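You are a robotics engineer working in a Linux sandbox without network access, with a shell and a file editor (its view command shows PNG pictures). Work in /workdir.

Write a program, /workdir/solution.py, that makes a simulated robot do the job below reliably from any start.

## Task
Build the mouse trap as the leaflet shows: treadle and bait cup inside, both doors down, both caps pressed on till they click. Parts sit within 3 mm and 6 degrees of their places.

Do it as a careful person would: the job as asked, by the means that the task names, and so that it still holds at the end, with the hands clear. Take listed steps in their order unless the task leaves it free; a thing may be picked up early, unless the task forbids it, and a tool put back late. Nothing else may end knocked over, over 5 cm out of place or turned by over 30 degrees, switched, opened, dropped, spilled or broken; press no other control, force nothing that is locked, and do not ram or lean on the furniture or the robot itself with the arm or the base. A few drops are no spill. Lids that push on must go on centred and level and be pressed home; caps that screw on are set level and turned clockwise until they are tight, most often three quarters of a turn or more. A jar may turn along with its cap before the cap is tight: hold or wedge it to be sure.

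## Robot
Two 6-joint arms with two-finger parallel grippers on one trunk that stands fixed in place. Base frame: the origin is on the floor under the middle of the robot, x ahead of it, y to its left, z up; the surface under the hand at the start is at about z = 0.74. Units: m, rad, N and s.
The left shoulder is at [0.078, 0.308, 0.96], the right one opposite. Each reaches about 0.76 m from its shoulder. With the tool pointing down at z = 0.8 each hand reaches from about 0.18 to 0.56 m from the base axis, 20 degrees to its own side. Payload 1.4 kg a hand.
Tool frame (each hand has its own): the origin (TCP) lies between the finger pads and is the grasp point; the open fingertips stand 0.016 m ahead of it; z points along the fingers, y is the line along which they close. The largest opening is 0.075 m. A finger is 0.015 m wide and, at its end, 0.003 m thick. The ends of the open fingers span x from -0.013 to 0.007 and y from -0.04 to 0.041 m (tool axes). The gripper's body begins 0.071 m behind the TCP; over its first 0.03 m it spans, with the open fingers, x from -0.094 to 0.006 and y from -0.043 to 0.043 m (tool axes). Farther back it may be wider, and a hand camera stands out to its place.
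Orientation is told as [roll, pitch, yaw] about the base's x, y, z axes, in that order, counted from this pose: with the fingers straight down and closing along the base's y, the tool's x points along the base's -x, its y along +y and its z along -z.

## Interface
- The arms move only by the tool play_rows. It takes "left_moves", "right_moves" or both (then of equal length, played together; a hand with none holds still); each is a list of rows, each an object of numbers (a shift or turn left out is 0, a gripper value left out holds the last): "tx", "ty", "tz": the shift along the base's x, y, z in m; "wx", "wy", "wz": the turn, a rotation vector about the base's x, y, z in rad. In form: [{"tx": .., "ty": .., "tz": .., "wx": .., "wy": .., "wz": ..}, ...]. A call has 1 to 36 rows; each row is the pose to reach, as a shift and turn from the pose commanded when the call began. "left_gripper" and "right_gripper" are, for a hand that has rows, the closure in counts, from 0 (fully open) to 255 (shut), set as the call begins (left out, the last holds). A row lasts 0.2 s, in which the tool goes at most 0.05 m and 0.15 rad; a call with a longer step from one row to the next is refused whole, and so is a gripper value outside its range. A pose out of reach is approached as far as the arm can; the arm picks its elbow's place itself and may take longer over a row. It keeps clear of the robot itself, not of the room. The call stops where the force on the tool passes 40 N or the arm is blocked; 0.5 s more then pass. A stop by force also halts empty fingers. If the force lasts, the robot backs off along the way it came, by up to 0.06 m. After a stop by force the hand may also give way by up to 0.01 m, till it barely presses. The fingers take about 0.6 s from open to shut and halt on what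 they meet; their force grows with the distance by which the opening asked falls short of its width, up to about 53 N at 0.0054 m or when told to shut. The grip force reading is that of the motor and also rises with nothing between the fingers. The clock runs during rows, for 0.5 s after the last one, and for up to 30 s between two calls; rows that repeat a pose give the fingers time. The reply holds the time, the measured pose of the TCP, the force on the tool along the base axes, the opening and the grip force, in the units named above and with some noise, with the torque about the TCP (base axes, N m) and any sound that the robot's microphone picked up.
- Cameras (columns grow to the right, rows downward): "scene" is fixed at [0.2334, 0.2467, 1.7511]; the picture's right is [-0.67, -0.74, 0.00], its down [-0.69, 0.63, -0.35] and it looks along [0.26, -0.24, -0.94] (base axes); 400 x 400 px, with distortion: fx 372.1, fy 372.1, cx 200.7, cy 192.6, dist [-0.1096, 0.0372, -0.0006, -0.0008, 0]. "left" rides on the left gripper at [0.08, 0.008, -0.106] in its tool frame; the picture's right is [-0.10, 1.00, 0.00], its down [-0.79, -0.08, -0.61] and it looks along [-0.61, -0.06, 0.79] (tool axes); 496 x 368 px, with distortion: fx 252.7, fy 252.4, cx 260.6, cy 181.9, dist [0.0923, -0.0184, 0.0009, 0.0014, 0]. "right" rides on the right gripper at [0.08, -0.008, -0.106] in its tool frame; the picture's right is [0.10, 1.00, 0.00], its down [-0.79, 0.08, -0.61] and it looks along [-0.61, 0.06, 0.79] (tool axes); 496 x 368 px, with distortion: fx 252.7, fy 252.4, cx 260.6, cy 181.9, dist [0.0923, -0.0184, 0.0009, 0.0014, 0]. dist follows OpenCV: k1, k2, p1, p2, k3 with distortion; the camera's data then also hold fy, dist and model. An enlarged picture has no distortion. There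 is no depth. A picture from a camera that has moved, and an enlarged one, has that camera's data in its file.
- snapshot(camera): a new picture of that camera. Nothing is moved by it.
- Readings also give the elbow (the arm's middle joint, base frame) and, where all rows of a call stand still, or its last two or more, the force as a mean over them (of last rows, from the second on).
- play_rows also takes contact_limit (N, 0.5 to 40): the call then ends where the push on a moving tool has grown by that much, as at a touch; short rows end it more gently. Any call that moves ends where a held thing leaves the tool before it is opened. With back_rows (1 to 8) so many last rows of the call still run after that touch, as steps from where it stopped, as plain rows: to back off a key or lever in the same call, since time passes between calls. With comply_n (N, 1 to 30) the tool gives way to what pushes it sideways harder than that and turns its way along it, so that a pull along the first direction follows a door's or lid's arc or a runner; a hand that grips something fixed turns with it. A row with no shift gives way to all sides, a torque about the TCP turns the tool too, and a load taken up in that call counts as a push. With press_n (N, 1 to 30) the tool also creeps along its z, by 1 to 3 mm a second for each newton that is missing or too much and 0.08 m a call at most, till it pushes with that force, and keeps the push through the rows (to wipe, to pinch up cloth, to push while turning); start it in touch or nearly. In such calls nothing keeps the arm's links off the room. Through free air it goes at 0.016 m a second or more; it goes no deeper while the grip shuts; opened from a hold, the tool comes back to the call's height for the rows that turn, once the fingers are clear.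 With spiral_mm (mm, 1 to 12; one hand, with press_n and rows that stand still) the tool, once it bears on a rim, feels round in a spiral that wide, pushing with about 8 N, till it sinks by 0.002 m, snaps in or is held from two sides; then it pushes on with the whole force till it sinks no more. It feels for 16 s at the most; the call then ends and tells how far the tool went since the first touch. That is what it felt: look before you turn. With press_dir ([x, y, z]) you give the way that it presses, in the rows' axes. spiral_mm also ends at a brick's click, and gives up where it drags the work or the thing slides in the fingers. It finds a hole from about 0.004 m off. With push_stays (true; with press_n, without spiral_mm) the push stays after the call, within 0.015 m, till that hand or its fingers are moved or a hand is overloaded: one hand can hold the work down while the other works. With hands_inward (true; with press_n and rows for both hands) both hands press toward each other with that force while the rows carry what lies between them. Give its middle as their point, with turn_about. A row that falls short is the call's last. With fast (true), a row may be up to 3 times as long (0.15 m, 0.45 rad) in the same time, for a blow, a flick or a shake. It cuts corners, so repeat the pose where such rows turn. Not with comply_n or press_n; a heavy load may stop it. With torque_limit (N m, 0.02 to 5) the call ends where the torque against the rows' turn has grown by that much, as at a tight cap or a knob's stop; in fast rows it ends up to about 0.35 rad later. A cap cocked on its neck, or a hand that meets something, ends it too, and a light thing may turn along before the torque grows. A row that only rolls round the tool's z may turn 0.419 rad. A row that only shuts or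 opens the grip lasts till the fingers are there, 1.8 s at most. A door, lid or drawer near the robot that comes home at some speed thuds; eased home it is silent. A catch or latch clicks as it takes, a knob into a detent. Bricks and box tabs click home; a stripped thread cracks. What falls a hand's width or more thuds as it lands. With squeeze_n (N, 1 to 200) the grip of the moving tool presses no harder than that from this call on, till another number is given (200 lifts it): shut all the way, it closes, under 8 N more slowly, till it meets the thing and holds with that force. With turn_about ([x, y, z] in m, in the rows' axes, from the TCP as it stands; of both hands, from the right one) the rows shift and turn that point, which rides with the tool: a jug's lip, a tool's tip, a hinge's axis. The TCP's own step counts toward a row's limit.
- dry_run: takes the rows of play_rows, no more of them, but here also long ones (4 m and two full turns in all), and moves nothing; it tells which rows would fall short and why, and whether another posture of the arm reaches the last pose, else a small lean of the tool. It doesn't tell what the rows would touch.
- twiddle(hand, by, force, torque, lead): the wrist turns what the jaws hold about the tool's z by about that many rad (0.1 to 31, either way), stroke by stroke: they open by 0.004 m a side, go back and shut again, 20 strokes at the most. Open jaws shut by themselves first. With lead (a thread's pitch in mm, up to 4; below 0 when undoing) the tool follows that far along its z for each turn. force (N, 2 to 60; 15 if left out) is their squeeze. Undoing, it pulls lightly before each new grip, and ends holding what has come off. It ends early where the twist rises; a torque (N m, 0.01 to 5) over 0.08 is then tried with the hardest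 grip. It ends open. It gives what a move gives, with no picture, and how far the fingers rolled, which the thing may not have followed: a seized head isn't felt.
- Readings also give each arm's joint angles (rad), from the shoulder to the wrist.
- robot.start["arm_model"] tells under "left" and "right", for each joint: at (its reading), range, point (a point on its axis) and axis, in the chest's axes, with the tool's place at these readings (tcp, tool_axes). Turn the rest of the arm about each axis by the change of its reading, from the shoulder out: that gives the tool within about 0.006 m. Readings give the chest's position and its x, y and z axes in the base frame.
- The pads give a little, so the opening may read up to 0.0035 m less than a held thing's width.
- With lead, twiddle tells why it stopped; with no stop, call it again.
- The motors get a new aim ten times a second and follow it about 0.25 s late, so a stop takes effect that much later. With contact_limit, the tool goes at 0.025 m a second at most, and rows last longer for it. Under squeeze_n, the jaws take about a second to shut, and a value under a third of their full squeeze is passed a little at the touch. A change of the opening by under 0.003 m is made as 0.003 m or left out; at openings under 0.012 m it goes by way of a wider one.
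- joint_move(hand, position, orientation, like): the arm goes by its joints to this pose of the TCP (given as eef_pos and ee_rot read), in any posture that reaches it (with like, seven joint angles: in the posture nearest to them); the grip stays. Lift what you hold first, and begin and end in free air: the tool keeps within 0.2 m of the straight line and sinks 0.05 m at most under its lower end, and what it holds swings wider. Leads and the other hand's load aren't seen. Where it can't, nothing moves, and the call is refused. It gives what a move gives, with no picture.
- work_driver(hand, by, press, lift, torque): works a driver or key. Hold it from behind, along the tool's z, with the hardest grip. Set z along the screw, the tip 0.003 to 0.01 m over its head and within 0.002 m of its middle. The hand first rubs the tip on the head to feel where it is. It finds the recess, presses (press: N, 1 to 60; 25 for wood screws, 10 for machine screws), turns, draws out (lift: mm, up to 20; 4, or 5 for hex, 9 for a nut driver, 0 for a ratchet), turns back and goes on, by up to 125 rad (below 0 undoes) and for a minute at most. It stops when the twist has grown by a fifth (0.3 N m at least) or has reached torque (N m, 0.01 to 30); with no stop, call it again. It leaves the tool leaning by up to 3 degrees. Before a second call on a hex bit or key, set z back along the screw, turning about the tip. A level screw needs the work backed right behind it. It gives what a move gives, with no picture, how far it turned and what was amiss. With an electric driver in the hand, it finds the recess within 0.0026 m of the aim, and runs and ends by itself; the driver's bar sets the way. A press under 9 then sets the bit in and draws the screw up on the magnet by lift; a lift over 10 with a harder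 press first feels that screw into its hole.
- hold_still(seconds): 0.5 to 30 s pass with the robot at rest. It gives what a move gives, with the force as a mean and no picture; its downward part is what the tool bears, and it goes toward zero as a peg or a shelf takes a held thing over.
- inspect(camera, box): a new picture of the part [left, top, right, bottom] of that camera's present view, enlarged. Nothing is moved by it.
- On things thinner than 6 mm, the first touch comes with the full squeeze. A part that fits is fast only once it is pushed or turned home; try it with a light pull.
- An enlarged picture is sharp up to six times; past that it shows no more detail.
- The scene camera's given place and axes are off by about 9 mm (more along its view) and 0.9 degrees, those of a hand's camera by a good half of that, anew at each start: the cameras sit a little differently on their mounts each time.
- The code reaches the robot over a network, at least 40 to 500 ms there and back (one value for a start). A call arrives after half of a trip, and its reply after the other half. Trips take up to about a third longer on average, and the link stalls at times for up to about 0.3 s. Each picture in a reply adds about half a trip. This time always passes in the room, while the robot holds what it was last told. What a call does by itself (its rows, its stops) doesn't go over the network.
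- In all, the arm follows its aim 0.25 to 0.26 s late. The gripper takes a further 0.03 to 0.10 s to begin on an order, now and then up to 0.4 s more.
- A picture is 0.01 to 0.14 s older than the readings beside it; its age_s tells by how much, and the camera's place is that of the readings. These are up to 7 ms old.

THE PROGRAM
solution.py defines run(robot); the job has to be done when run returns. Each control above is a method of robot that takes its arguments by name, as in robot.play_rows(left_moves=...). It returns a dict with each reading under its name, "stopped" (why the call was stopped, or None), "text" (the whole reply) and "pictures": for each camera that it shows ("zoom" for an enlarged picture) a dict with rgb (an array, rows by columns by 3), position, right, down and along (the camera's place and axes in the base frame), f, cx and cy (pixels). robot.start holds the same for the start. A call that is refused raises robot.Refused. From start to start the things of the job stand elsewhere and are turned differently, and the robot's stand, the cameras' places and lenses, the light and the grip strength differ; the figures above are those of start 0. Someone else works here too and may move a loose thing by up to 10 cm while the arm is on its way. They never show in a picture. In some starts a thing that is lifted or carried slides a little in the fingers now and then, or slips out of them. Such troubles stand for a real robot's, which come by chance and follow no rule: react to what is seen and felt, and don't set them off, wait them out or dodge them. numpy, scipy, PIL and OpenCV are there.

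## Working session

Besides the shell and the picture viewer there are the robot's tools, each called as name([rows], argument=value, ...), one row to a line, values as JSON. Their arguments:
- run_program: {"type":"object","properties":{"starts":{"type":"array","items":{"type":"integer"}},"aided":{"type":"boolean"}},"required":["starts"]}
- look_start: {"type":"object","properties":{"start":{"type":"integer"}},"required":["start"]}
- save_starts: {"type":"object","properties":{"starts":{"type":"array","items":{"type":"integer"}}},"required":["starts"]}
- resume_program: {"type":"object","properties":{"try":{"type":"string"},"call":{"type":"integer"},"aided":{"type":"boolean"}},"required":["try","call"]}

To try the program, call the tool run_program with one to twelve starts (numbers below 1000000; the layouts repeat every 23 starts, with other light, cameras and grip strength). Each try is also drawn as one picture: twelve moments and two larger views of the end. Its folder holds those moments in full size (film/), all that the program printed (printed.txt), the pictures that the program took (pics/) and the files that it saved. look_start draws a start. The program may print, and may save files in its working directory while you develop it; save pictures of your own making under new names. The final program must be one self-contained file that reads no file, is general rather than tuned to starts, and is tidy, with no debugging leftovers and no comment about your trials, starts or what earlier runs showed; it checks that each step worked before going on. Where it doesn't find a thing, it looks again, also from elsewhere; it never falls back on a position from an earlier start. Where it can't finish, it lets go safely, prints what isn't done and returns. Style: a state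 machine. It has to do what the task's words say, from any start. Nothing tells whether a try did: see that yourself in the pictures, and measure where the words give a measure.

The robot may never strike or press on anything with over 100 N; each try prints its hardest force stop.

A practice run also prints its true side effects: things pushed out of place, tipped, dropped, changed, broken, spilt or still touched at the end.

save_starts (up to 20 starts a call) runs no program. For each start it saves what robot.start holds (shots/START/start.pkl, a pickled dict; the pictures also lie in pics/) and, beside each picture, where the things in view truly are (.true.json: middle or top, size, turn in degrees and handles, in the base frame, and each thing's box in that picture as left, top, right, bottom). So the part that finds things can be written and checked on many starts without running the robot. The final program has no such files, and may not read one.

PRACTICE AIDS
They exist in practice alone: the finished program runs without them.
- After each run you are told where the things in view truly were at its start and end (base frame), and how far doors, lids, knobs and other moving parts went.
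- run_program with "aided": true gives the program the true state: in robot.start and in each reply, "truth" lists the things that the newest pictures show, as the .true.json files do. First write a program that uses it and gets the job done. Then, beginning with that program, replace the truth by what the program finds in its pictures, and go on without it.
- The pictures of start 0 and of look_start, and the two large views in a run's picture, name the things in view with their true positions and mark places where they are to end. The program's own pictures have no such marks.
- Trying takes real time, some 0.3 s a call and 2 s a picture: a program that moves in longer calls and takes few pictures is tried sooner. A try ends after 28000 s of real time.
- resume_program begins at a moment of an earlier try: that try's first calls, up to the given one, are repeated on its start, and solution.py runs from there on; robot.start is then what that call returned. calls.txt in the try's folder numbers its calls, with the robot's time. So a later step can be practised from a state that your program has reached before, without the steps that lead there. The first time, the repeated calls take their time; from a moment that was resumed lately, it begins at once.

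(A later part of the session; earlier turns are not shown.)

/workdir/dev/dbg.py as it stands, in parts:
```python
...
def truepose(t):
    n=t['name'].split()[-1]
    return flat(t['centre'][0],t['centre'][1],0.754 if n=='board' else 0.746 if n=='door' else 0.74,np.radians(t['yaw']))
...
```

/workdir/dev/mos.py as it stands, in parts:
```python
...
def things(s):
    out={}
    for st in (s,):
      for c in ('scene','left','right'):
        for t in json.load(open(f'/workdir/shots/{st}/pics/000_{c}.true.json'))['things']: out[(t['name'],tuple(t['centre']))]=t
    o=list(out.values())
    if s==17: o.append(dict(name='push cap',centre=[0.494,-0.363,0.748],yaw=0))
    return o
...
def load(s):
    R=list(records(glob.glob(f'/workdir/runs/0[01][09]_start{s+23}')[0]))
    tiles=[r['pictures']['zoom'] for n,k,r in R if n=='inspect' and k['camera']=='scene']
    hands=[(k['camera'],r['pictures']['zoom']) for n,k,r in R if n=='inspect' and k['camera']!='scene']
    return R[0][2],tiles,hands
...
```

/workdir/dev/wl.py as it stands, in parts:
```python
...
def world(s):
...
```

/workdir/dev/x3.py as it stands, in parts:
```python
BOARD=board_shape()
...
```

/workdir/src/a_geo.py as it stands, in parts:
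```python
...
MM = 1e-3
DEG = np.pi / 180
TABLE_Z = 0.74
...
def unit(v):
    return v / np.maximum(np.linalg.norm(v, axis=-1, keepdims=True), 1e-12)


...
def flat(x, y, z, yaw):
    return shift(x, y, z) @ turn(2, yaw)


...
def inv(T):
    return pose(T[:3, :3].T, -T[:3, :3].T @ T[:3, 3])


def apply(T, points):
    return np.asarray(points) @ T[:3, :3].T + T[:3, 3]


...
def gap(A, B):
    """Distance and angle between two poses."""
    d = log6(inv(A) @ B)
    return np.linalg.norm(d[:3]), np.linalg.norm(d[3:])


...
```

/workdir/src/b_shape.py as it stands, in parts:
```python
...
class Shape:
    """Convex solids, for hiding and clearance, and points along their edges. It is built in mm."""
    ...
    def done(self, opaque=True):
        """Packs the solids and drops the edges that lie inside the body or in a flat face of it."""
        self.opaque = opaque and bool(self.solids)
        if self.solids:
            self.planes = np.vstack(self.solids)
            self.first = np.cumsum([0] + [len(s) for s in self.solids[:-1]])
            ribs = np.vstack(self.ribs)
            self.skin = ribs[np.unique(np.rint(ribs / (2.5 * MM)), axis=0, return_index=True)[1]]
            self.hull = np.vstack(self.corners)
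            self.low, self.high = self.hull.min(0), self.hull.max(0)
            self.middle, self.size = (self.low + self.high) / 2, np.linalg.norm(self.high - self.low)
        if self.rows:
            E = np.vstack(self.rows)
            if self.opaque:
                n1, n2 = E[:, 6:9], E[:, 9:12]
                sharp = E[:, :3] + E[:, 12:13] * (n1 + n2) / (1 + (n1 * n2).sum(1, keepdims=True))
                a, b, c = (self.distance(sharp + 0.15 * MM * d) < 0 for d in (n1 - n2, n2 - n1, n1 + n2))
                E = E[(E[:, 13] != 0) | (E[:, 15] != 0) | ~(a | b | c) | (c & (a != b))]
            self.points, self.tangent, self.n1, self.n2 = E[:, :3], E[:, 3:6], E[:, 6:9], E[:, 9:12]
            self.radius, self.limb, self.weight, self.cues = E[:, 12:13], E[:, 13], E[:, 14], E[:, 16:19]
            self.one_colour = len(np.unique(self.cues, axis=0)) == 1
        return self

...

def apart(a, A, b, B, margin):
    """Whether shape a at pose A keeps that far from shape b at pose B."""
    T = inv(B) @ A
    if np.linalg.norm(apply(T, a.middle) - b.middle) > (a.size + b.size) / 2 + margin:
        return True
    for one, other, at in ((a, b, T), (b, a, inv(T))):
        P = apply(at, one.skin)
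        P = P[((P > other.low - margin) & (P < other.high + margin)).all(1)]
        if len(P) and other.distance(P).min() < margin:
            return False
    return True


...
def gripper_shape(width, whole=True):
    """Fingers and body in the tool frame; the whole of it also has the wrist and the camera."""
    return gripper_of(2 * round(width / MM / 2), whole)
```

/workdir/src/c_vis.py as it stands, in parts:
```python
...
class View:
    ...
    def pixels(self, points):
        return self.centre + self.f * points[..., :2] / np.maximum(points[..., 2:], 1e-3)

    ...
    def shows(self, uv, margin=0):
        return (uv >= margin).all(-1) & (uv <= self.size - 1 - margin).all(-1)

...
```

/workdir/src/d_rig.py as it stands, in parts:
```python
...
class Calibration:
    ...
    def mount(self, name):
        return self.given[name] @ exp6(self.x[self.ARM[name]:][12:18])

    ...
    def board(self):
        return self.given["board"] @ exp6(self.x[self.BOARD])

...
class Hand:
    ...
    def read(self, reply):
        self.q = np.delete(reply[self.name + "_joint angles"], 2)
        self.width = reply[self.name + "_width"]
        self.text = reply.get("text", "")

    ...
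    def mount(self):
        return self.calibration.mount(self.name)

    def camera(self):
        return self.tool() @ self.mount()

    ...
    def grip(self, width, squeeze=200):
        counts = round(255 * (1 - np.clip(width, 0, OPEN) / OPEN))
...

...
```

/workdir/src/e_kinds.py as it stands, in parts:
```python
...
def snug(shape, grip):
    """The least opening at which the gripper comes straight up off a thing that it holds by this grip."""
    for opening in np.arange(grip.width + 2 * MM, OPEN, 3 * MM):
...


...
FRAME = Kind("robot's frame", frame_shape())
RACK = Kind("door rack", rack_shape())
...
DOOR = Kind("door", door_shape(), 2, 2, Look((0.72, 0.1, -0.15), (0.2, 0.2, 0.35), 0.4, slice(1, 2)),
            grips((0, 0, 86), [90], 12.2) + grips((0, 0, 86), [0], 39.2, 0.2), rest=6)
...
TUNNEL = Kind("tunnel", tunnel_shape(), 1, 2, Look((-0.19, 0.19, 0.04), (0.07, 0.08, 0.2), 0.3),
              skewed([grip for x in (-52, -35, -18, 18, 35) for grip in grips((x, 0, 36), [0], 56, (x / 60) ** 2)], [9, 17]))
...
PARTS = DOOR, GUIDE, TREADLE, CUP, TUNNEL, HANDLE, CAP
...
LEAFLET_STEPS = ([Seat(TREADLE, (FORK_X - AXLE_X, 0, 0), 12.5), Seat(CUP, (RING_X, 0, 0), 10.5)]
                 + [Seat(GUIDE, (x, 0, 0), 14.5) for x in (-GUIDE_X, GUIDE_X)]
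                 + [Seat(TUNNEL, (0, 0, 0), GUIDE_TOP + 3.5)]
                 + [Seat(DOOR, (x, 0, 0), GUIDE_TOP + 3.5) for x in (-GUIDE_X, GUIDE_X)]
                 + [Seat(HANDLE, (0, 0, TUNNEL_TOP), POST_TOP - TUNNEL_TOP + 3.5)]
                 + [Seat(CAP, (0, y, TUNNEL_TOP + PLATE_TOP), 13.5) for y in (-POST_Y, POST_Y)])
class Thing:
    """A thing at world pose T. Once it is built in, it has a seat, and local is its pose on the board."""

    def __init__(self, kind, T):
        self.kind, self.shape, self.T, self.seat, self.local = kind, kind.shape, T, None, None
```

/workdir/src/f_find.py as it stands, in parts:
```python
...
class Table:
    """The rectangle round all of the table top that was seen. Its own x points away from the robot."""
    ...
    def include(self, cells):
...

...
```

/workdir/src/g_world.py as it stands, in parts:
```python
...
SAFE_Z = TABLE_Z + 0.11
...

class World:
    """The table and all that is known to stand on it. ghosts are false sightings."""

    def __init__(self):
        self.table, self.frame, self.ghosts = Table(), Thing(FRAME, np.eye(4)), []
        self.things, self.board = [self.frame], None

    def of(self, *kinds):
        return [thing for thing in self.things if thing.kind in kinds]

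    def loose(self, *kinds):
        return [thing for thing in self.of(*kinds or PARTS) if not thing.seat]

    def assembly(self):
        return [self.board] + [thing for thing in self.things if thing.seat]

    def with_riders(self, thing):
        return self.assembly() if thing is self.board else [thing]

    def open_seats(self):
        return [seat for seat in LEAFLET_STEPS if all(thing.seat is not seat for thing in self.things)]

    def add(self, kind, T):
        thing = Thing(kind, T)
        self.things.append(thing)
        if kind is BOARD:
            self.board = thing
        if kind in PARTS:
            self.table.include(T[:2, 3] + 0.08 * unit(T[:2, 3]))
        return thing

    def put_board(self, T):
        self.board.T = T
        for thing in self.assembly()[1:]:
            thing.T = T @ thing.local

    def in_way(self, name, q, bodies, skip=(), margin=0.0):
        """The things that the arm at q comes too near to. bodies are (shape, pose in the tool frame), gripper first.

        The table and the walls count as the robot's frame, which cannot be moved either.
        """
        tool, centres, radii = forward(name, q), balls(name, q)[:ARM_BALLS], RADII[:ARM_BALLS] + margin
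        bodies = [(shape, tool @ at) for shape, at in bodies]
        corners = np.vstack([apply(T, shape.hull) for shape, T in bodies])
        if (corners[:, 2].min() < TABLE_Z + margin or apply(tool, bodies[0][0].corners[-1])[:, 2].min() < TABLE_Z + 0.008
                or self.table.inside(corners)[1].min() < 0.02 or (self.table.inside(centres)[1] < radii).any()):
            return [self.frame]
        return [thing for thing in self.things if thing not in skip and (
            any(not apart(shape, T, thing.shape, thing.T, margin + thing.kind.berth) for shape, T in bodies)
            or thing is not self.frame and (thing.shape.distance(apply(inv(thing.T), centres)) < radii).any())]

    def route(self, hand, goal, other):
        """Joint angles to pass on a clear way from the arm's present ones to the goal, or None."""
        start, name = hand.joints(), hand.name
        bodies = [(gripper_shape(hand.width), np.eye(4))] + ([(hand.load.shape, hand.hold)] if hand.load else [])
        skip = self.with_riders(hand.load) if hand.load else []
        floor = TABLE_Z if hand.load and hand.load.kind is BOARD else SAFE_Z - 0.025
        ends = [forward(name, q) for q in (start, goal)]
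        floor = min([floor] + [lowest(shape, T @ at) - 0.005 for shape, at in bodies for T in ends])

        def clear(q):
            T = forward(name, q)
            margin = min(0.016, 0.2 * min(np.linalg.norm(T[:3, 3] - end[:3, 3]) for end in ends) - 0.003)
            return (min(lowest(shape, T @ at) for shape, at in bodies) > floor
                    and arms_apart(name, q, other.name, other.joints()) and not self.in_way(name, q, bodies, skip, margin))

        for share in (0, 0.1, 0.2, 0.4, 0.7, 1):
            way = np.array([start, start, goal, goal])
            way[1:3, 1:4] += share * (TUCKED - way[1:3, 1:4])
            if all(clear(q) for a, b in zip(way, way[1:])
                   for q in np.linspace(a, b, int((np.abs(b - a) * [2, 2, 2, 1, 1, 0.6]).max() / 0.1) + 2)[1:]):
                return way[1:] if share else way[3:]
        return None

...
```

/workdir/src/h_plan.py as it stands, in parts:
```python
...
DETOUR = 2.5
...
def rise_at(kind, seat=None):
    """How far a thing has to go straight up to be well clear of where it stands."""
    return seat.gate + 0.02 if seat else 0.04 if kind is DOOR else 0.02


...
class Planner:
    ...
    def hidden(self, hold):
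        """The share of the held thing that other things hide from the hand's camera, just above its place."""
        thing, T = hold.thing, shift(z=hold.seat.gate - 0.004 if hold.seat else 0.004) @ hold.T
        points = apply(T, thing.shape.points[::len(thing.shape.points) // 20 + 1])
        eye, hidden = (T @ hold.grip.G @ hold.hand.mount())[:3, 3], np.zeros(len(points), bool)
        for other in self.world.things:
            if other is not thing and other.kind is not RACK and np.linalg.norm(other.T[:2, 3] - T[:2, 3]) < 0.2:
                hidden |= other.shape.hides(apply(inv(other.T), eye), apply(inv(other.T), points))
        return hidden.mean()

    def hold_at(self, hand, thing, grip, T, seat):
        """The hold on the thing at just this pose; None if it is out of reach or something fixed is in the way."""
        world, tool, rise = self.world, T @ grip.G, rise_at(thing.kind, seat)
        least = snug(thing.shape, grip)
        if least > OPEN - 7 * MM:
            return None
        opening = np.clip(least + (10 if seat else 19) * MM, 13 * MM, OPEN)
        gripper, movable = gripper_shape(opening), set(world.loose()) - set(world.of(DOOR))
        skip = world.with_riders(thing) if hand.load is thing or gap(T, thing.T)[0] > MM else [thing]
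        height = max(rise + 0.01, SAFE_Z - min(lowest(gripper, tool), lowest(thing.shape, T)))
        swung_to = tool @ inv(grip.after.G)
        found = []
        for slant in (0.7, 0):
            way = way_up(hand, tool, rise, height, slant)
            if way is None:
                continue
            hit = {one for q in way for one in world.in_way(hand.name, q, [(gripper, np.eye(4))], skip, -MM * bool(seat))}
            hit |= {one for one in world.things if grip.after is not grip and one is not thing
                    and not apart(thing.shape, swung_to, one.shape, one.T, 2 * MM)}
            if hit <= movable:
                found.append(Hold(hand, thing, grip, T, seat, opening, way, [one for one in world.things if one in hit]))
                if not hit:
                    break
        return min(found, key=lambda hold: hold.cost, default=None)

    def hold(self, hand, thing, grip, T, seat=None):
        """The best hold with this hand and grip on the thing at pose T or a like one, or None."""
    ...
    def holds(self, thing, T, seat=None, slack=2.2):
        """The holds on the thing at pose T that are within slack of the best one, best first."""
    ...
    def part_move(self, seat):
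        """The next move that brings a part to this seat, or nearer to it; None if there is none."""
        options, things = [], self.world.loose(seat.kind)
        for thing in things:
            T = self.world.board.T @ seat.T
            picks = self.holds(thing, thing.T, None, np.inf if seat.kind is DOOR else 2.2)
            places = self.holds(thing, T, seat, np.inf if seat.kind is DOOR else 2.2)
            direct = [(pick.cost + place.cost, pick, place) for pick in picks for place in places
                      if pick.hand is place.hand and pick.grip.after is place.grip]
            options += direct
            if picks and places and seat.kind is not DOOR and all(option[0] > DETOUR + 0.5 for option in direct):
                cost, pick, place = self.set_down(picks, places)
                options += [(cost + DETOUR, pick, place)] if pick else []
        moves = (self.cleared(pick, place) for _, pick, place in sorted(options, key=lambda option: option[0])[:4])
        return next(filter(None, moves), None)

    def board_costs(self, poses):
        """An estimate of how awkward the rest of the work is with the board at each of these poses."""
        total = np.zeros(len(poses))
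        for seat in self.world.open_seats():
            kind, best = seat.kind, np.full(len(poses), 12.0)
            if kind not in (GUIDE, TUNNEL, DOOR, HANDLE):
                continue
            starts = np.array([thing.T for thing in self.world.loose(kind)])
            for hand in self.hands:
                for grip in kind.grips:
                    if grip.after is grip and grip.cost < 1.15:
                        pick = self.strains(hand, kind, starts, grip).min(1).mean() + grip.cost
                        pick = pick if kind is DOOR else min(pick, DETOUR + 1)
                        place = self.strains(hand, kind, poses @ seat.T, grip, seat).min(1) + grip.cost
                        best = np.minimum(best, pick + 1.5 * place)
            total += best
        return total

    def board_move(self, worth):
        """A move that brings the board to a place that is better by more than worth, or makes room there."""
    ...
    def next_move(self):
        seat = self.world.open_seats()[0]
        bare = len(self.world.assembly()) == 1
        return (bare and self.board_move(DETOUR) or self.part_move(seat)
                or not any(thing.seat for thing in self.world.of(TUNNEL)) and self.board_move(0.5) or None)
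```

```bash
cd /workdir && cat dev/build.sh dev/lib.py dev/dbg.py dev/hook.py dev/xh.py dev/x3.py dev/t7.py dev/wl.py dev/t6.py
```

```text
#!/bin/bash
# build.sh final | dev | <experiment file>
cd /workdir
case "$1" in
 final) cat src/*.py > solution.py;;
 dev) cat src/*.py dev/hook.py dev/trace.py > solution.py;;
 *) cat src/*.py "$1" dev/hook.py > solution.py;;
esac
python -c "import ast;ast.parse(open('solution.py').read())" && wc -l solution.py
import os
os.environ["OMP_NUM_THREADS"]=os.environ["OPENBLAS_NUM_THREADS"]="1"
import glob
for _f in sorted(glob.glob('/workdir/src/*.py'))+['/workdir/dev/dbg.py']: exec(compile(open(_f).read(),_f,'exec'))
import pickle,glob,sys,os,time
np.set_printoptions(precision=4,suppress=True,linewidth=170)
def draw(view,items,scale=1.0,flip=True,gain=1.5):
    im=cv2.resize(np.clip(view.rgb[:,:,::-1]*float(gain),0,255).astype(np.uint8),None,fx=scale,fy=scale,interpolation=cv2.INTER_CUBIC)
    for k,it in enumerate(items):
        shape,T=it[:2];others=it[2] if len(it)>2 else ()
        i,X,uv,n,rim=outline(view,shape,T,others)
        for p,m in zip((uv+0.5)*scale-0.5,n):
            t=np.array([-m[1],m[0]])*1.0
            cv2.line(im,tuple(np.rint((p-t)*16).astype(int).tolist()),tuple(np.rint((p+t)*16).astype(int).tolist()),[(255,0,255),(255,255,0),(0,0,255),(0,255,255)][k%4],1,cv2.LINE_AA,4)
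    return np.ascontiguousarray(im[::-1,::-1]) if flip else im
def sheet(ims,name,n=3,labels=None):
    h=max(i.shape[0] for i in ims);w=max(i.shape[1] for i in ims)
    ims=[cv2.copyMakeBorder(i,0,h-i.shape[0],0,w-i.shape[1],cv2.BORDER_CONSTANT) for i in ims]
    if labels is not None:
        for i,l in zip(ims,labels): cv2.putText(i,str(l),(4,16),0,0.5,(0,255,255),1,cv2.LINE_AA)
    while len(ims)%n: ims.append(ims[0]*0)
    cv2.imwrite(name,np.vstack([np.hstack(ims[k:k+n]) for k in range(0,len(ims),n)]))
def truepose(t):
    n=t['name'].split()[-1]
    return flat(t['centre'][0],t['centre'][1],0.754 if n=='board' else 0.746 if n=='door' else 0.74,np.radians(t['yaw']))
def records(run):
    f=open(os.path.join(run if run.startswith('/') else '/workdir/runs/'+run,'log.pks'),'rb')
    while True:
        try: name,k,r=pickle.load(f)
        except Exception: return
        if isinstance(r,dict):
            for p in r.get('pictures',{}).values(): p['rgb']=cv2.imdecode(np.frombuffer(p['rgb'],np.uint8),1)
        yield name,k,r
def mmdeg(T):
    d = log6(T) if np.ndim(T) == 2 else T
    return '(%.2f %.2f %.2f | %.2f %.2f %.2f)' % (*(d[:3] / MM), *(d[3:] / DEG))

# ======================================================== development hook (not part of the final program)
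import pickle as _pk, os as _os, time as _tm, traceback as _tb
np.set_printoptions(precision=4, suppress=True, linewidth=200)
class _Rec:
    def __init__(s, robot):
        s._r = robot; s.start = robot.start; s.Refused = robot.Refused; s.n = 0; s.truth = robot.start.get('truth')
        s.f = open('log.pks', 'wb'); s._put('start', {}, robot.start)
    def _put(s, name, k, r):
        if isinstance(r, dict):
            r = dict(r); r['pictures'] = {c: {**p, 'rgb': cv2.imencode('.png', p['rgb'], [cv2.IMWRITE_PNG_COMPRESSION, 1])[1].tobytes()} for c, p in r.get('pictures', {}).items()}
        _pk.dump((name, k, r), s.f); s.f.flush()
    def __getattr__(s, name):
        def call(**k):
            s.n += 1; _G['n'] = s.n
            try: r = getattr(s._r, name)(**k)
            except s.Refused as e:
                s._put(name, k, 'refused: ' + str(e)); note('REFUSED', name, e); raise
            s._put(name, k, r)
            if r.get('truth'): s.truth = r['truth']
            if 'time' in r: _G['t'] = r['time']
            if r.get('stopped'): note('STOP', r['stopped'][:110])
            extra = {a: b for a, b in r.items() if not a.startswith(('left_', 'right_', 'chest', 'stop', 'time', 'text', 'pictures', 'truth')) and 'times; it has' not in a}
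            if extra: note('EXTRA', str(extra)[:300])
            return r
        return call
_G = {'n': 0, 't': 0, 'f': None, 'k': 0}
def note(*a):
    if _G['f'] is None: _G['f'] = open('notes.txt', 'w')
    print('[%d %.0fs]' % (_G['n'], _G['t']), *a, file=_G['f'], flush=True)
def mmdeg(T):
    d = log6(T) if np.ndim(T) == 2 else T
    return '(%.2f %.2f %.2f | %.2f %.2f %.2f)' % (*(d[:3] / MM), *(d[3:] / DEG))
_run = run
def run(robot):
    t0 = _tm.process_time()
    try: _run(robot if isinstance(robot, _Rec) or type(robot).__name__ == "Replay" else _Rec(robot))
    except Exception:
        note(_tb.format_exc()); print(_tb.format_exc()[-600:])
    print('calls', _G['n'], 'cpu %.0f' % (_tm.process_time() - t0))

BOARD=board_shape()
def see_fingers(h,first):
    cal=h.calibration;view=h.picture([150,110,370,274]);shape=finger_outline(h.width)
    ex=cal.expect(lambda:inv(h.mount()));T=ex[0]
    if first: T=glided(view,shape,T,slide(view,shape,T,50)[0],Z)
    m=fit([view],shape,T,np.linalg.inv(ex[2]),widths=(8,5,3,2,1.2,1) if first else (3,2,1.2,1),mean=ex[0])
    cal.absorb(ex,m)
def see_board(h,learn=True,tag=''):
    cal=h.calibration;v=h.picture([90,20,430,270])
    ex=cal.expect(lambda:inv(h.camera())@cal.board(),h.name)
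    scr=[(gripper_shape(h.width,False),inv(h.mount()),2*MM)]
    off,sc=slide(v,BOARD,ex[0],120,scr,3.0)
    m=fit([v],BOARD,swung(v,BOARD,ex[0],off),np.linalg.inv(ex[2]) if learn else belief(30,10),scr,(12,10,8,6,4,2.5,1.5,1,0.8),ex[0])
    qt=inverse(h.name,cal.board()@inv(m.T)@inv(h.mount()))
    if learn and m.quality>0.5: cal.absorb(ex,m)
    note(tag,'q %.2f'%m.quality,mmdeg(inv(ex[0])@m.T),'dq',np.round((qt-h.joints())*1e3,1),'lag',np.round((h.q-h.aim)*1e3))
    return cal.board()@inv(m.T)@inv(h.mount())
def go(h,T,stride=0.035,**k):
    return h.play(h.steps([h.reading(inverse(h.name,T))],stride),**k)

BOARD=board_shape()
def see_fingers(h,first):
    cal=h.calibration;view=h.picture([150,110,370,274]);shape=finger_outline(h.width)
    ex=cal.expect(lambda:inv(h.mount()));T=ex[0]
    if first: T=glided(view,shape,T,slide(view,shape,T,50)[0],Z)
    m=fit([view],shape,T,np.linalg.inv(ex[2]),widths=(8,5,3,2,1.2,1) if first else (3,2,1.2,1),mean=ex[0])
    cal.absorb(ex,m)
def see_board(h,learn=True,tag=''):
    cal=h.calibration;v=h.picture([90,20,430,270])
    ex=cal.expect(lambda:inv(h.camera())@cal.board(),h.name)
    scr=[(gripper_shape(h.width,False),inv(h.mount()),2*MM)]
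    off,sc=slide(v,BOARD,ex[0],120,scr,3.0)
    m=fit([v],BOARD,swung(v,BOARD,ex[0],off),np.linalg.inv(ex[2]) if learn else belief(30,10),scr,(12,10,8,6,4,2.5,1.5,1,0.8),ex[0])
    qt=inverse(h.name,cal.board()@inv(m.T)@inv(h.mount()))
    if learn and m.quality>0.5: cal.absorb(ex,m)
    note(tag,'q %.2f'%m.quality,mmdeg(inv(ex[0])@m.T),'dq',np.round((qt-h.joints())*1e3,1),'lag',np.round((h.q-h.aim)*1e3))
    return cal.board()@inv(m.T)@inv(h.mount())
def go(h,T,stride=0.035,**k):
    return h.play(h.steps([h.reading(inverse(h.name,T))],stride),**k)
def run(robot):
    cal=Calibration(np.eye(4));eye=np.array(robot.start['pictures']['scene']['position'])
    P=np.array([(x,y,0.74) for x in np.arange(0.25,0.72,0.03) for y in np.arange(-0.45,0.55,0.03)]);d=unit(P-eye)
    H={n:Hand(robot,n,cal) for n in SIDE}
    for n,h in H.items():
        qs=np.array([[a,-0.5,2.1,1.25,1.57,0] for a in ((0,0.5,1.0) if n=='left' else (0,0.5))])
        hid=[(np.linalg.norm(np.cross(balls(n,q)[:,None]-eye,d),axis=2)<RADII[:,None]).any(0).sum() for q in qs]
        h.park=qs[np.argmin(hid)];note(n,hid);h.play(h.steps([h.park],0.035))
    robot.snapshot(camera='scene')
    for y in (0,125,250):
        for x in (0,125,250): robot.inspect(camera='scene',box=[x,y,x+150,y+150])
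    for n,h in H.items():
        s=SIDE[n];go(h,tool_pose((0.3,0.17*s,0.97),-0.3*s,0.25));robot.snapshot(camera=n);h.picture([0,0,496,368]);h.picture([90,20,430,270]);h.play(h.steps([h.park],0.035))
exec(open('/workdir/dev/wl.py').read())
S=[int(a) for a in sys.argv[1:]] or range(23)
for s in S:
    W,hands,P,cal=world(s);out='';t0=time.time();n=0
    while W.open_seats() and n<25:
        for x in hands: x.q=REST.copy();x.load=None
        n+=1;mv=P.next_move()
        if not mv: out+=' STUCK at '+W.open_seats()[0].kind.name;break
        a,b=mv;th=a.thing;h=a.hand;o=[x for x in hands if x is not h][0]
        rt='';h.width=a.opening
        if W.route(h,a.way[-1],o) is None: rt+='!a'
        h.q=a.way[-1]-cal.error(h.name,a.way[-1]);h.load=th;h.hold=inv(a.grip.after.G);h.width=a.grip.width
        if W.route(h,b.way[-1],o) is None: rt+='!b'
        out+=' %s:%s%.0f%s%s%s'%(th.kind.name[:3],h.name[0].upper(),np.arccos(-a.grip.G[2,2])/DEG,'s'*(a.grip.after is not a.grip),'(%.1f,%.1f)'%(a.cost,b.cost) if max(a.cost,b.cost)>1.2 else '',rt)
        if b.seat: th.seat=b.seat;th.local=inv(W.board.T)@b.T;th.T=b.T
        else:
            out+='>[%.2f %.2f %.0f]'%(*b.T[:2,3],yaw_of(inv(a.T)@b.T)/DEG)
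            if th is W.board: out+='from[%.2f %.2f]'%tuple(a.T[:2,3]);W.put_board(b.T);P.board_moves+=1
            else: th.T=b.T
    print(s,'%.0fs'%(time.time()-t0),out,flush=True)
exec(open('/workdir/dev/lib.py').read())
K={k.name:k for k in PARTS+(BOARD,LEAFLET)}
class R: pass
def world(s):
    d=pickle.load(open(f'/workdir/dev/sv/{s}.pkl','rb'));r=R();r.start=d['start'];cal=Calibration(np.eye(4));hands=[Hand(r,n,cal) for n in SIDE]
    for h in hands: h.q=REST.copy()
    W=World();f=f'/workdir/dev/sv/{s}.room'
    if not os.path.exists(f):
        w=View(d['whole']);tb=Table();tb.take_in(w,w.T);v=stitched(d['whole'],d['tiles']);si=Sight(v,v.T,tb);L=si.search(LEAFLET);si.cover(LEAFLET.shape,L);B=si.search(BOARD)
        tB=truepose([t for t in d['things'] if 'board' in t['name']][0]);T=inv(v.T)@B
        m=fit([v],BOARD.shape,T,belief(15,1),widths=(4,3,2,1.2,1));cam=tB@inv(m.T);tb=Table();tb.take_in(w,cam)
        pickle.dump((tb.cells,Sight(v,cam,tb).search(LEAFLET)),open(f,'wb'))
    cells,L=pickle.load(open(f,'rb'));W.table.include(cells);W.add(LEAFLET,L)
    for t in d['things']:
        k=K.get(t['name'].split()[-1])
        if k and k is not LEAFLET:
            W.add(k,truepose(t))
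            if k is DOOR: W.add(RACK,truepose(t))
    return W,hands,Planner(W,hands),cal
exec(open('/workdir/dev/lib.py').read())
ims=[];S=[int(a) for a in sys.argv[2:]] or range(23);mode=sys.argv[1]
def err(k,T,things):
    c=[(np.hypot(*(T[:2,3]-t['centre'][:2])),t) for t in things if t['name'].split()[-1]==k.name]
    if not c: return 0,0
    d,t=min(c,key=lambda x:x[0]);p=360/k.folds
    return d*1e3,0 if k.round else (yaw_of(T)/DEG-t['yaw']+p/2)%p-p/2
for s in S:
  d=pickle.load(open(f'/workdir/dev/sv/{s}.pkl','rb'))
  tb=Table();w=View(d['whole']);tb.take_in(w,w.T)
  if mode=='scene':
    v=stitched(d['whole'],d['tiles']);cam=v.T
    for n in SIDE: blind_arm(v,cam,n,d['q'][n])
    v.blind|=silhouette(v,FRAME.corners[:1],inv(cam));VV=[(v,cam,[])]
  else:
    VV=[];L=Sight(w,w.T,tb).search(LEAFLET)
    for n,q,p in d['hands'][::2]:
        v=View(p);v.blind|=cv2.dilate(silhouette(v,gripper_shape(OPEN,False).corners,inv(camera_mount(n))),np.ones((15,15)));VV.append((v,v.T,[Thing(LEAFLET,L)]))
  for v,cam,known in VV:
    t1=time.time();si=Sight(v,cam,tb,known);items=[];doors=[];out=''
    for k in KINDS[len(known):]:
        for j in range(k.count):
            T=si.search(k)
            if T is None: out+=' -%s'%k.name;break
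            e=err(k,T,d['things']);bad=e[0]>70 or abs(e[1])>10
            if bad or si.best[0]<0.9 or mode!='scene': out+=' %s %.2f'%(k.name[:3],si.best[0])+(' BAD(%.0f,%.0f)'%e if bad else '')
            si.cover(k.shape,T);items.append((k.shape,inv(cam)@T))
            if k is DOOR: doors.append(T)
        for T in (doors if k is DOOR else []): si.cover(RACK,T)
    print(s,'%.1fs'%(time.time()-t1),out,flush=True)
    im=draw(v,items,flip=mode!='scene',gain=1.2);im[(v.blind if mode=='scene' else v.blind[::-1,::-1])>0]//=2;ims.append(im if mode!='scene' else im[330:900,50:850] if len(S)<5 else cv2.resize(im,None,fx=0.5,fy=0.5,interpolation=cv2.INTER_AREA))
sheet(ims,'/workdir/dev/o.png',4 if mode!='scene' else 2 if len(S)<5 else 3)
```

```bash
cd /workdir && cat > /tmp/a.py <<'E'
exec(open('/workdir/dev/lib.py').read())
for k in PARTS+(BOARD,):
    print(k.name,[ (round(g.width*1e3), round(snug(k.shape,g)*1e3,1) if np.isfinite(snug(k.shape,g)) else None) for g in k.grips][:40])
E
python /tmp/a.py; ls start0/pics runs | head -60
```

```text
door [(12, np.float64(12.2)), (12, np.float64(12.2)), (12, np.float64(12.2)), (12, np.float64(12.2)), (12, np.float64(12.2)), (12, np.float64(12.2)), (12, np.float64(12.2)), (12, np.float64(12.2)), (12, np.float64(12.2)), (39, np.float64(60.2)), (39, np.float64(60.2)), (39, np.float64(60.2)), (39, np.float64(39.2)), (39, np.float64(39.2)), (39, np.float64(39.2)), (39, np.float64(60.2)), (39, np.float64(60.2)), (39, np.float64(60.2))]
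guide [(16, np.float64(16.0)), (16, np.float64(16.0)), (16, np.float64(16.0)), (16, np.float64(16.0)), (16, np.float64(16.0)), (16, np.float64(16.0)), (16, np.float64(16.0)), (16, np.float64(16.0)), (16, np.float64(16.0)), (16, np.float64(16.0)), (16, np.float64(16.0)), (16, np.float64(16.0)), (16, np.float64(22.0)), (16, np.float64(22.0)), (16, np.float64(46.0)), (16, np.float64(46.0)), (16, np.float64(58.0)), (16, np.float64(58.0)), (16, np.float64(22.0)), (16, np.float64(22.0)), (16, np.float64(46.0)), (16, np.float64(46.0)), (16, np.float64(58.0)), (16, np.float64(58.0)), (16, np.float64(22.0)), (16, np.float64(22.0)), (16, np.float64(37.0)), (16, np.float64(37.0)), (16, np.float64(58.0)), (16, np.float64(58.0)), (16, np.float64(22.0)), (16, np.float64(22.0)), (16, np.float64(31.0)), (16, np.float64(31.0)), (16, np.float64(46.0)), (16, np.float64(46.0)), (16, np.float64(22.0)), (16, np.float64(22.0)), (16, np.float64(28.0)), (16, np.float64(28.0))]
treadle [(4, np.float64(3.6)), (4, np.float64(3.6)), (4, np.float64(3.6)), (4, np.float64(3.6)), (4, np.float64(3.6)), (4, np.float64(3.6)), (4, np.float64(3.6)), (4, np.float64(3.6)), (4, np.float64(3.6)), (4, np.float64(3.6)), (4, np.float64(3.6)), (4, np.float64(3.6)), (4, np.float64(3.6)), (4, np.float64(3.6)), (4, np.float64(3.6)), (4, np.float64(3.6)), (4, np.float64(3.6)), (4, np.float64(3.6)), (4, np.float64(3.6)), (4, np.float64(3.6)), (4, np.float64(3.6)), (4, np.float64(3.6)), (4, np.float64(3.6)), (4, np.float64(3.6)), (4, np.float64(9.6)), (4, np.float64(9.6)), (4, np.float64(9.6)), (4, np.float64(9.6)), (4, np.float64(9.6)), (4, np.float64(9.6)), (4, np.float64(9.6)), (4, np.float64(9.6)), (4, np.float64(9.6)), (4, np.float64(9.6)), (4, np.float64(9.6)), (4, np.float64(9.6)), (4, np.float64(9.6)), (4, np.float64(9.6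)), (4, np.float64(9.6)), (4, np.float64(9.6))]
cup [(24, np.float64(24.0)), (24, np.float64(24.0)), (24, np.float64(24.0)), (24, np.float64(24.0)), (24, np.float64(24.0)), (24, np.float64(24.0)), (24, np.float64(24.0)), (24, np.float64(24.0)), (24, np.float64(24.0))]
tunnel [(56, None), (56, np.float64(56.0)), (56, np.float64(56.0)), (56, np.float64(56.0)), (56, np.float64(56.0)), (56, np.float64(56.0)), (56, np.float64(56.0)), (56, np.float64(56.0)), (56, np.float64(56.0)), (56, None), (56, np.float64(56.0)), (56, np.float64(56.0)), (56, np.float64(56.0)), (56, np.float64(56.0)), (56, np.float64(56.0)), (56, np.float64(56.0)), (56, np.float64(56.0)), (56, np.float64(56.0)), (56, None), (56, np.float64(56.0)), (56, np.float64(56.0)), (56, np.float64(56.0)), (56, np.float64(56.0)), (56, np.float64(56.0)), (56, np.float64(56.0)), (56, np.float64(56.0)), (56, np.float64(56.0)), (56, np.float64(56.0)), (56, np.float64(56.0)), (56, np.float64(56.0)), (56, np.float64(56.0)), (56, np.float64(56.0)), (56, np.float64(56.0)), (56, np.float64(56.0)), (56, np.float64(56.0)), (56, np.float64(56.0)), (56, np.float64(56.0)), (56, np.float64(56.0)), (56, np.float64(56.0)), (56, np.float64(56.0))]
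handle [(13, np.float64(12.9)), (13, np.float64(12.9)), (13, np.float64(12.9)), (13, np.float64(12.9)), (13, np.float64(12.9)), (13, np.float64(12.9)), (13, np.float64(12.9)), (13, np.float64(12.9)), (13, np.float64(12.9)), (13, np.float64(18.9)), (13, np.float64(18.9)), (13, np.float64(27.9)), (13, np.float64(27.9)), (13, np.float64(33.9)), (13, np.float64(33.9)), (13, np.float64(27.9)), (13, np.float64(27.9)), (13, np.float64(18.9)), (13, np.float64(18.9)), (13, np.float64(27.9)), (13, np.float64(27.9)), (13, np.float64(33.9)), (13, np.float64(33.9)), (13, np.float64(27.9)), (13, np.float64(27.9)), (13, np.float64(18.9)), (13, np.float64(18.9)), (13, np.float64(27.9)), (13, np.float64(27.9)), (13, np.float64(33.9)), (13, np.float64(33.9)), (13, np.float64(24.9)), (13, np.float64(24.9)), (13, np.float64(18.9)), (13, np.float64(18.9)), (13, np.float64(27.9)), (13, np.float64(27.9)), (13, np.float64(36.9)), (13, np.float64(36.9)), (13, np.float64(21.9))]
cap [(15, np.float64(15.0)), (15, np.float64(15.0)), (15, np.float64(15.0)), (15, np.float64(15.0)), (15, np.float64(15.0)), (15, np.float64(15.0)), (15, np.float64(15.0)), (15, np.float64(15.0)), (15, np.float64(15.0))]
board [(6, np.float64(6.0)), (6, np.float64(6.0)), (6, np.float64(6.0)), (6, np.float64(6.0)), (6, np.float64(6.0)), (6, np.float64(6.0)), (6, np.float64(6.0)), (6, np.float64(6.0)), (6, np.float64(6.0)), (6, np.float64(6.0)), (6, np.float64(6.0)), (6, np.float64(6.0)), (6, np.float64(6.0)), (6, np.float64(6.0)), (6, np.float64(6.0)), (6, np.float64(6.0)), (6, np.float64(6.0)), (6, np.float64(6.0)), (6, np.float64(6.0)), (6, np.float64(6.0)), (6, np.float64(6.0)), (6, np.float64(6.0)), (6, np.float64(6.0)), (6, np.float64(6.0)), (6, np.float64(6.0)), (6, np.float64(6.0)), (6, np.float64(6.0)), (6, np.float64(6.0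)), (6, np.float64(6.0)), (6, np.float64(6.0)), (6, np.float64(6.0)), (6, np.float64(6.0)), (6, np.float64(6.0)), (6, np.float64(6.0)), (6, np.float64(6.0)), (6, np.float64(6.0)), (6, np.float64(6.0)), (6, np.float64(6.0)), (6, np.float64(6.0)), (6, np.float64(6.0))]
runs:
003_start8
004_start0
005_start0
006_start0
006_start14
006_start17
006_start22
007_start0
008_start13
008_start3
009_start23
009_start24
009_start25
009_start26
009_start27
009_start28
009_start29
009_start30
009_start31
009_start32
009_start33
009_start34
010_start35
010_start36
010_start37
010_start38
010_start39
010_start40
010_start41
010_start42
010_start43
010_start44
010_start45

start0/pics:
000_left.json
000_left.png
000_right.json
000_right.png
000_scene.json
000_scene.png
```

View /workdir/start0/pics/000_scene.png

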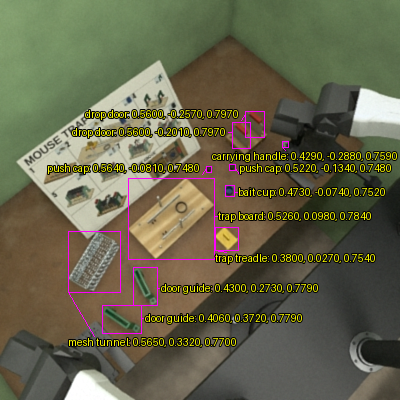

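```bash
cd /workdir && cat > /tmp/a.py <<'E'
exec(open('/workdir/dev/wl.py').read())
W,hands,P,cal=world(0)
W.put_board(flat(0.42,0.05,0.754,np.pi/2))
for seat in LEAFLET_STEPS[:-2]:
    th=W.loose(seat.kind)[0];th.seat=seat;th.local=seat.T;th.T=W.board.T@seat.T
seat=W.open_seats()[0];cap=W.loose(CAP)[0]
print(len(P.holds(cap,cap.T)),len(P.holds(cap,W.board.T@seat.T,seat)))
h=hands[0]
for g in CAP.grips:
  out=''
  for k in range(0,24,2):
    T=W.board.T@seat.T@CAP.turns[k];tool=T@g.G
    for op in (0.025,):
        hit=[t.kind.name[:2] for t in W.things if t is not cap and not apart(gripper_shape(op),tool,t.shape,t.T,t.kind.berth-MM)]
        out+=' '+(','.join(hit) or '-')
  print(round(np.arccos(-g.G[2,2])/DEG),out)
E
python /tmp/a.py
```

```text
6 0
36  ha,gu,do ha,gu,do ha,gu,do ha ha,gu,do ha,gu,do ha,gu,do ha ha ha ha ha
15  ha,do ha,do ha,do ha ha,do ha,do ha,do ha ha ha ha ha
0  ha ha ha ha ha ha ha ha ha ha ha ha
12  ha ha ha ha ha ha ha ha ha ha ha ha
24  ha ha ha ha ha ha ha ha ha ha ha ha
36  ha ha ha ha ha ha ha ha ha ha ha ha
46  ha ha ha ha ha ha ha ha ha ha ha ha
54  ha ha ha ha ha ha ha ha ha ha ha ha
62  ha,do ha ha ha ha ha ha,do ha ha,do ha ha,do ha
```

```bash
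cd /workdir && python - <<'E'
import re
def sub(f,a,b,n=1):
    s=open(f).read()
    assert s.count(a)>=1,(f,a)
    open(f,'w').write(s.replace(a,b) if n==0 else s.replace(a,b,n))
sub('src/b_shape.py','''            self.points, self.tangent, self.n1, self.n2 = E[:, :3], E[:, 3:6], E[:, 6:9], E[:, 9:12]
''','''            self.rows = E
            self.points, self.tangent, self.n1, self.n2 = E[:, :3], E[:, 3:6], E[:, 6:9], E[:, 9:12]
''')
sub('src/b_shape.py','        if self.rows:\n','        if len(self.rows):\n')
sub('src/b_shape.py','''def apart(a, A''','''def joined(bodies):
    """One shape made of (shape, pose) pairs."""
    s = Shape()
    for shape, T in bodies:
        s.solids += [planes @ inv(T) for planes in shape.solids]
        s.corners += [apply(T, corners) for corners in shape.corners]
        s.ribs.append(apply(T, shape.skin))
        turned = [vectors @ T[:3, :3].T for vectors in (shape.tangent, shape.n1, shape.n2)]
        s.rows.append(np.hstack([apply(T, shape.points), *turned, shape.rows[:, 12:]]))
    return s.done()


def apart(a, A''')
sub('src/e_kinds.py','''    """A thing at world pose T. Once it is built in, it has a seat, and local is its pose on the board."""

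    def __init__(self, kind, T):
        self.kind, self.shape, self.T, self.seat, self.local = kind, kind.shape, T, None, None''','''    """A thing at world pose T. stand is the rack that holds it, and quality tells how well it last fitted."""

    def __init__(self, kind, T):
        self.kind, self.shape, self.T, self.stand, self.quality = kind, kind.shape, T, None, 0.0''')
s=open('src/g_world.py').read()
a=s.index('class World:');b=s.index('    def in_way(')
s=s[:a]+'''class World:
    """The table and all that is known to stand on it.

    built maps each filled seat to its part's pose on the board, whose shape takes the part in. ghosts are
    sightings that proved false.
    """

    def __init__(self):
        self.table, self.frame, self.board = Table(), Thing(FRAME, np.eye(4)), None
        self.things, self.built, self.ghosts = [self.frame], {}, []

    def of(self, *kinds):
        return [thing for thing in self.things if thing.kind in kinds]

    def open_seats(self):
        return [seat for seat in LEAFLET_STEPS if seat not in self.built]

    def missing(self):
        """The kinds of the parts that are still needed and not found, once for each part."""
        wanted = [seat.kind for seat in self.open_seats()]
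        return [kind for kind in PARTS for _ in range(wanted.count(kind) - len(self.of(kind)))]

    def add(self, kind, T):
        thing = Thing(kind, T)
        self.things.append(thing)
        if kind is DOOR:
            thing.stand = self.add(RACK, T)
        if kind in PARTS:
            self.table.include(T[:2, 3] + 0.08 * unit(T[:2, 3]))
        return thing

    def move(self, thing, T):
        for one in filter(None, (thing, thing.stand)):
            one.T = T

    def forget(self, thing):
        self.things = [one for one in self.things if one not in (thing, thing.stand)]

    def assembly(self, without=None):
        parts = [(seat.kind.shape, T) for seat, T in self.built.items() if seat is not without]
        return joined([(BOARD.shape, np.eye(4))] + parts)

    def build_in(self, thing, seat, local):
        self.forget(thing)
        self.built[seat] = local
        self.board.shape = self.assembly()

'''+s[b:]
s=s.replace('''        skip = self.with_riders(hand.load) if hand.load else []
        floor = TABLE_Z if hand.load and hand.load.kind is BOARD else SAFE_Z - 0.025
''','''        skip, floor = [hand.load], SAFE_Z + 0.04 if self.missing() else SAFE_Z - 0.025
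''')
open('src/g_world.py','w').write(s)
f='src/h_plan.py'
sub(f,"0.04 if kind is DOOR else 0.02","0.04 if kind is DOOR else 0.025")
sub(f,'''        gripper, movable = gripper_shape(opening), set(world.loose()) - set(world.of(DOOR))
        skip = world.with_riders(thing) if hand.load is thing or gap(T, thing.T)[0] > MM else [thing]
''','''        gripper, movable = gripper_shape(opening), set(world.of(*PARTS)) - set(world.of(DOOR))
''')
sub(f,"[(gripper, np.eye(4))], skip, -MM","[(gripper, np.eye(4))], [thing], -MM")
sub(f,"self.world.loose(seat.kind)","self.world.of(seat.kind)")
sub(f,"self.world.loose(kind)","self.world.of(kind)")
sub(f,"world.loose()","world.of(*PARTS)")
sub(f,'''        seat = self.world.open_seats()[0]
        bare = len(self.world.assembly()) == 1
        return (bare and self.board_move(DETOUR) or self.part_move(seat)
                or not any(thing.seat for thing in self.world.of(TUNNEL)) and self.board_move(0.5) or None)''','''        return (not self.world.built and self.board_move(DETOUR) or self.part_move(self.world.open_seats()[0])
                or self.world.of(TUNNEL) and self.board_move(0.5) or None)''')
sub(f,'''        """The share of the held thing that other things hide from the hand's camera, just above its place."""''','''        """The share of the held thing that the hand's camera does not see, just above its place."""''')
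sub(f,'''        eye, hidden = (T @ hold.grip.G @ hold.hand.mount())[:3, 3], np.zeros(len(points), bool)
''','''        camera, lens = T @ hold.grip.G @ hold.hand.mount(), hold.hand.lens
        eye, hidden = camera[:3, 3], ~lens.shows(lens.pixels(apply(inv(camera), points)), 10)
''')
sub('dev/wl.py',"W.add(k,truepose(t))\n            if k is DOOR: W.add(RACK,truepose(t))","th=W.add(k,truepose(t))\n            if k is BOARD: W.board=th")
sub('dev/t7.py',"if b.seat: th.seat=b.seat;th.local=inv(W.board.T)@b.T;th.T=b.T","th.stand=None\n        if b.seat: W.build_in(th,b.seat,inv(W.board.T)@b.T)")
sub('dev/t7.py',"W.put_board(b.T)","th.T=b.T")
E
(python dev/t7.py 0 2 10 & python dev/t7.py 14 5 7; wait)
```

```text
14 21s  boa:L5>[0.47 0.13 30]from[0.53 0.14] tre:L12 cup:L12 gui:L12 gui:L24(0.4,1.3) tun:L36(1.3,0.6) doo:R46(1.2,1.9) doo:R46(1.2,1.3) han:L36 cap:L12 cap:R12>[0.40 -0.05 23] cap:L12
0 36s  tre:L12>[0.45 0.53 -2] boa:L5>[0.42 0.08 15]from[0.53 0.10] tre:L12 cup:R24 gui:L12 gui:L12 tun:L12 doo:R46(1.2,1.6) doo:R24 han:R24 cap:R24 cap:R36(0.5,2.7)
5 34s  han:R12>[0.40 -0.37 -114] boa:R30>[0.38 -0.07 -30]from[0.54 0.05] tre:L12 cup:L24 gui:L12 gui:L36 tun:L24 doo:R24 doo:R12 han:R12 cap:R12 cap:R12
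2 22s  boa:R30>[0.47 0.03 15]from[0.49 0.04] tre:L24 cup:R24 gui:L12 gui:L36(0.8,1.3) tun:L29s(2.1,0.6) doo:R46(1.2,1.5) doo:R24 han:R24 cap:L12 cap:R36(0.5,2.7)
10 18s  tre:R12 cup:R24 gui:L36 gui:L46(2.2,1.6) tun:R36 doo:R0 doo:R24 han:R0 cap:R12 cap:R36(1.2,1.5)
7 23s  tre:R36>[0.38 -0.60 -55] tre:R12 cup:R12 gui:R12 gui:L54(2.8,1.9)>[0.45 -0.07 -5] gui:R12 tun:R24 doo:R24 doo:R12 han:R12 cap:R12 cap:R12
```

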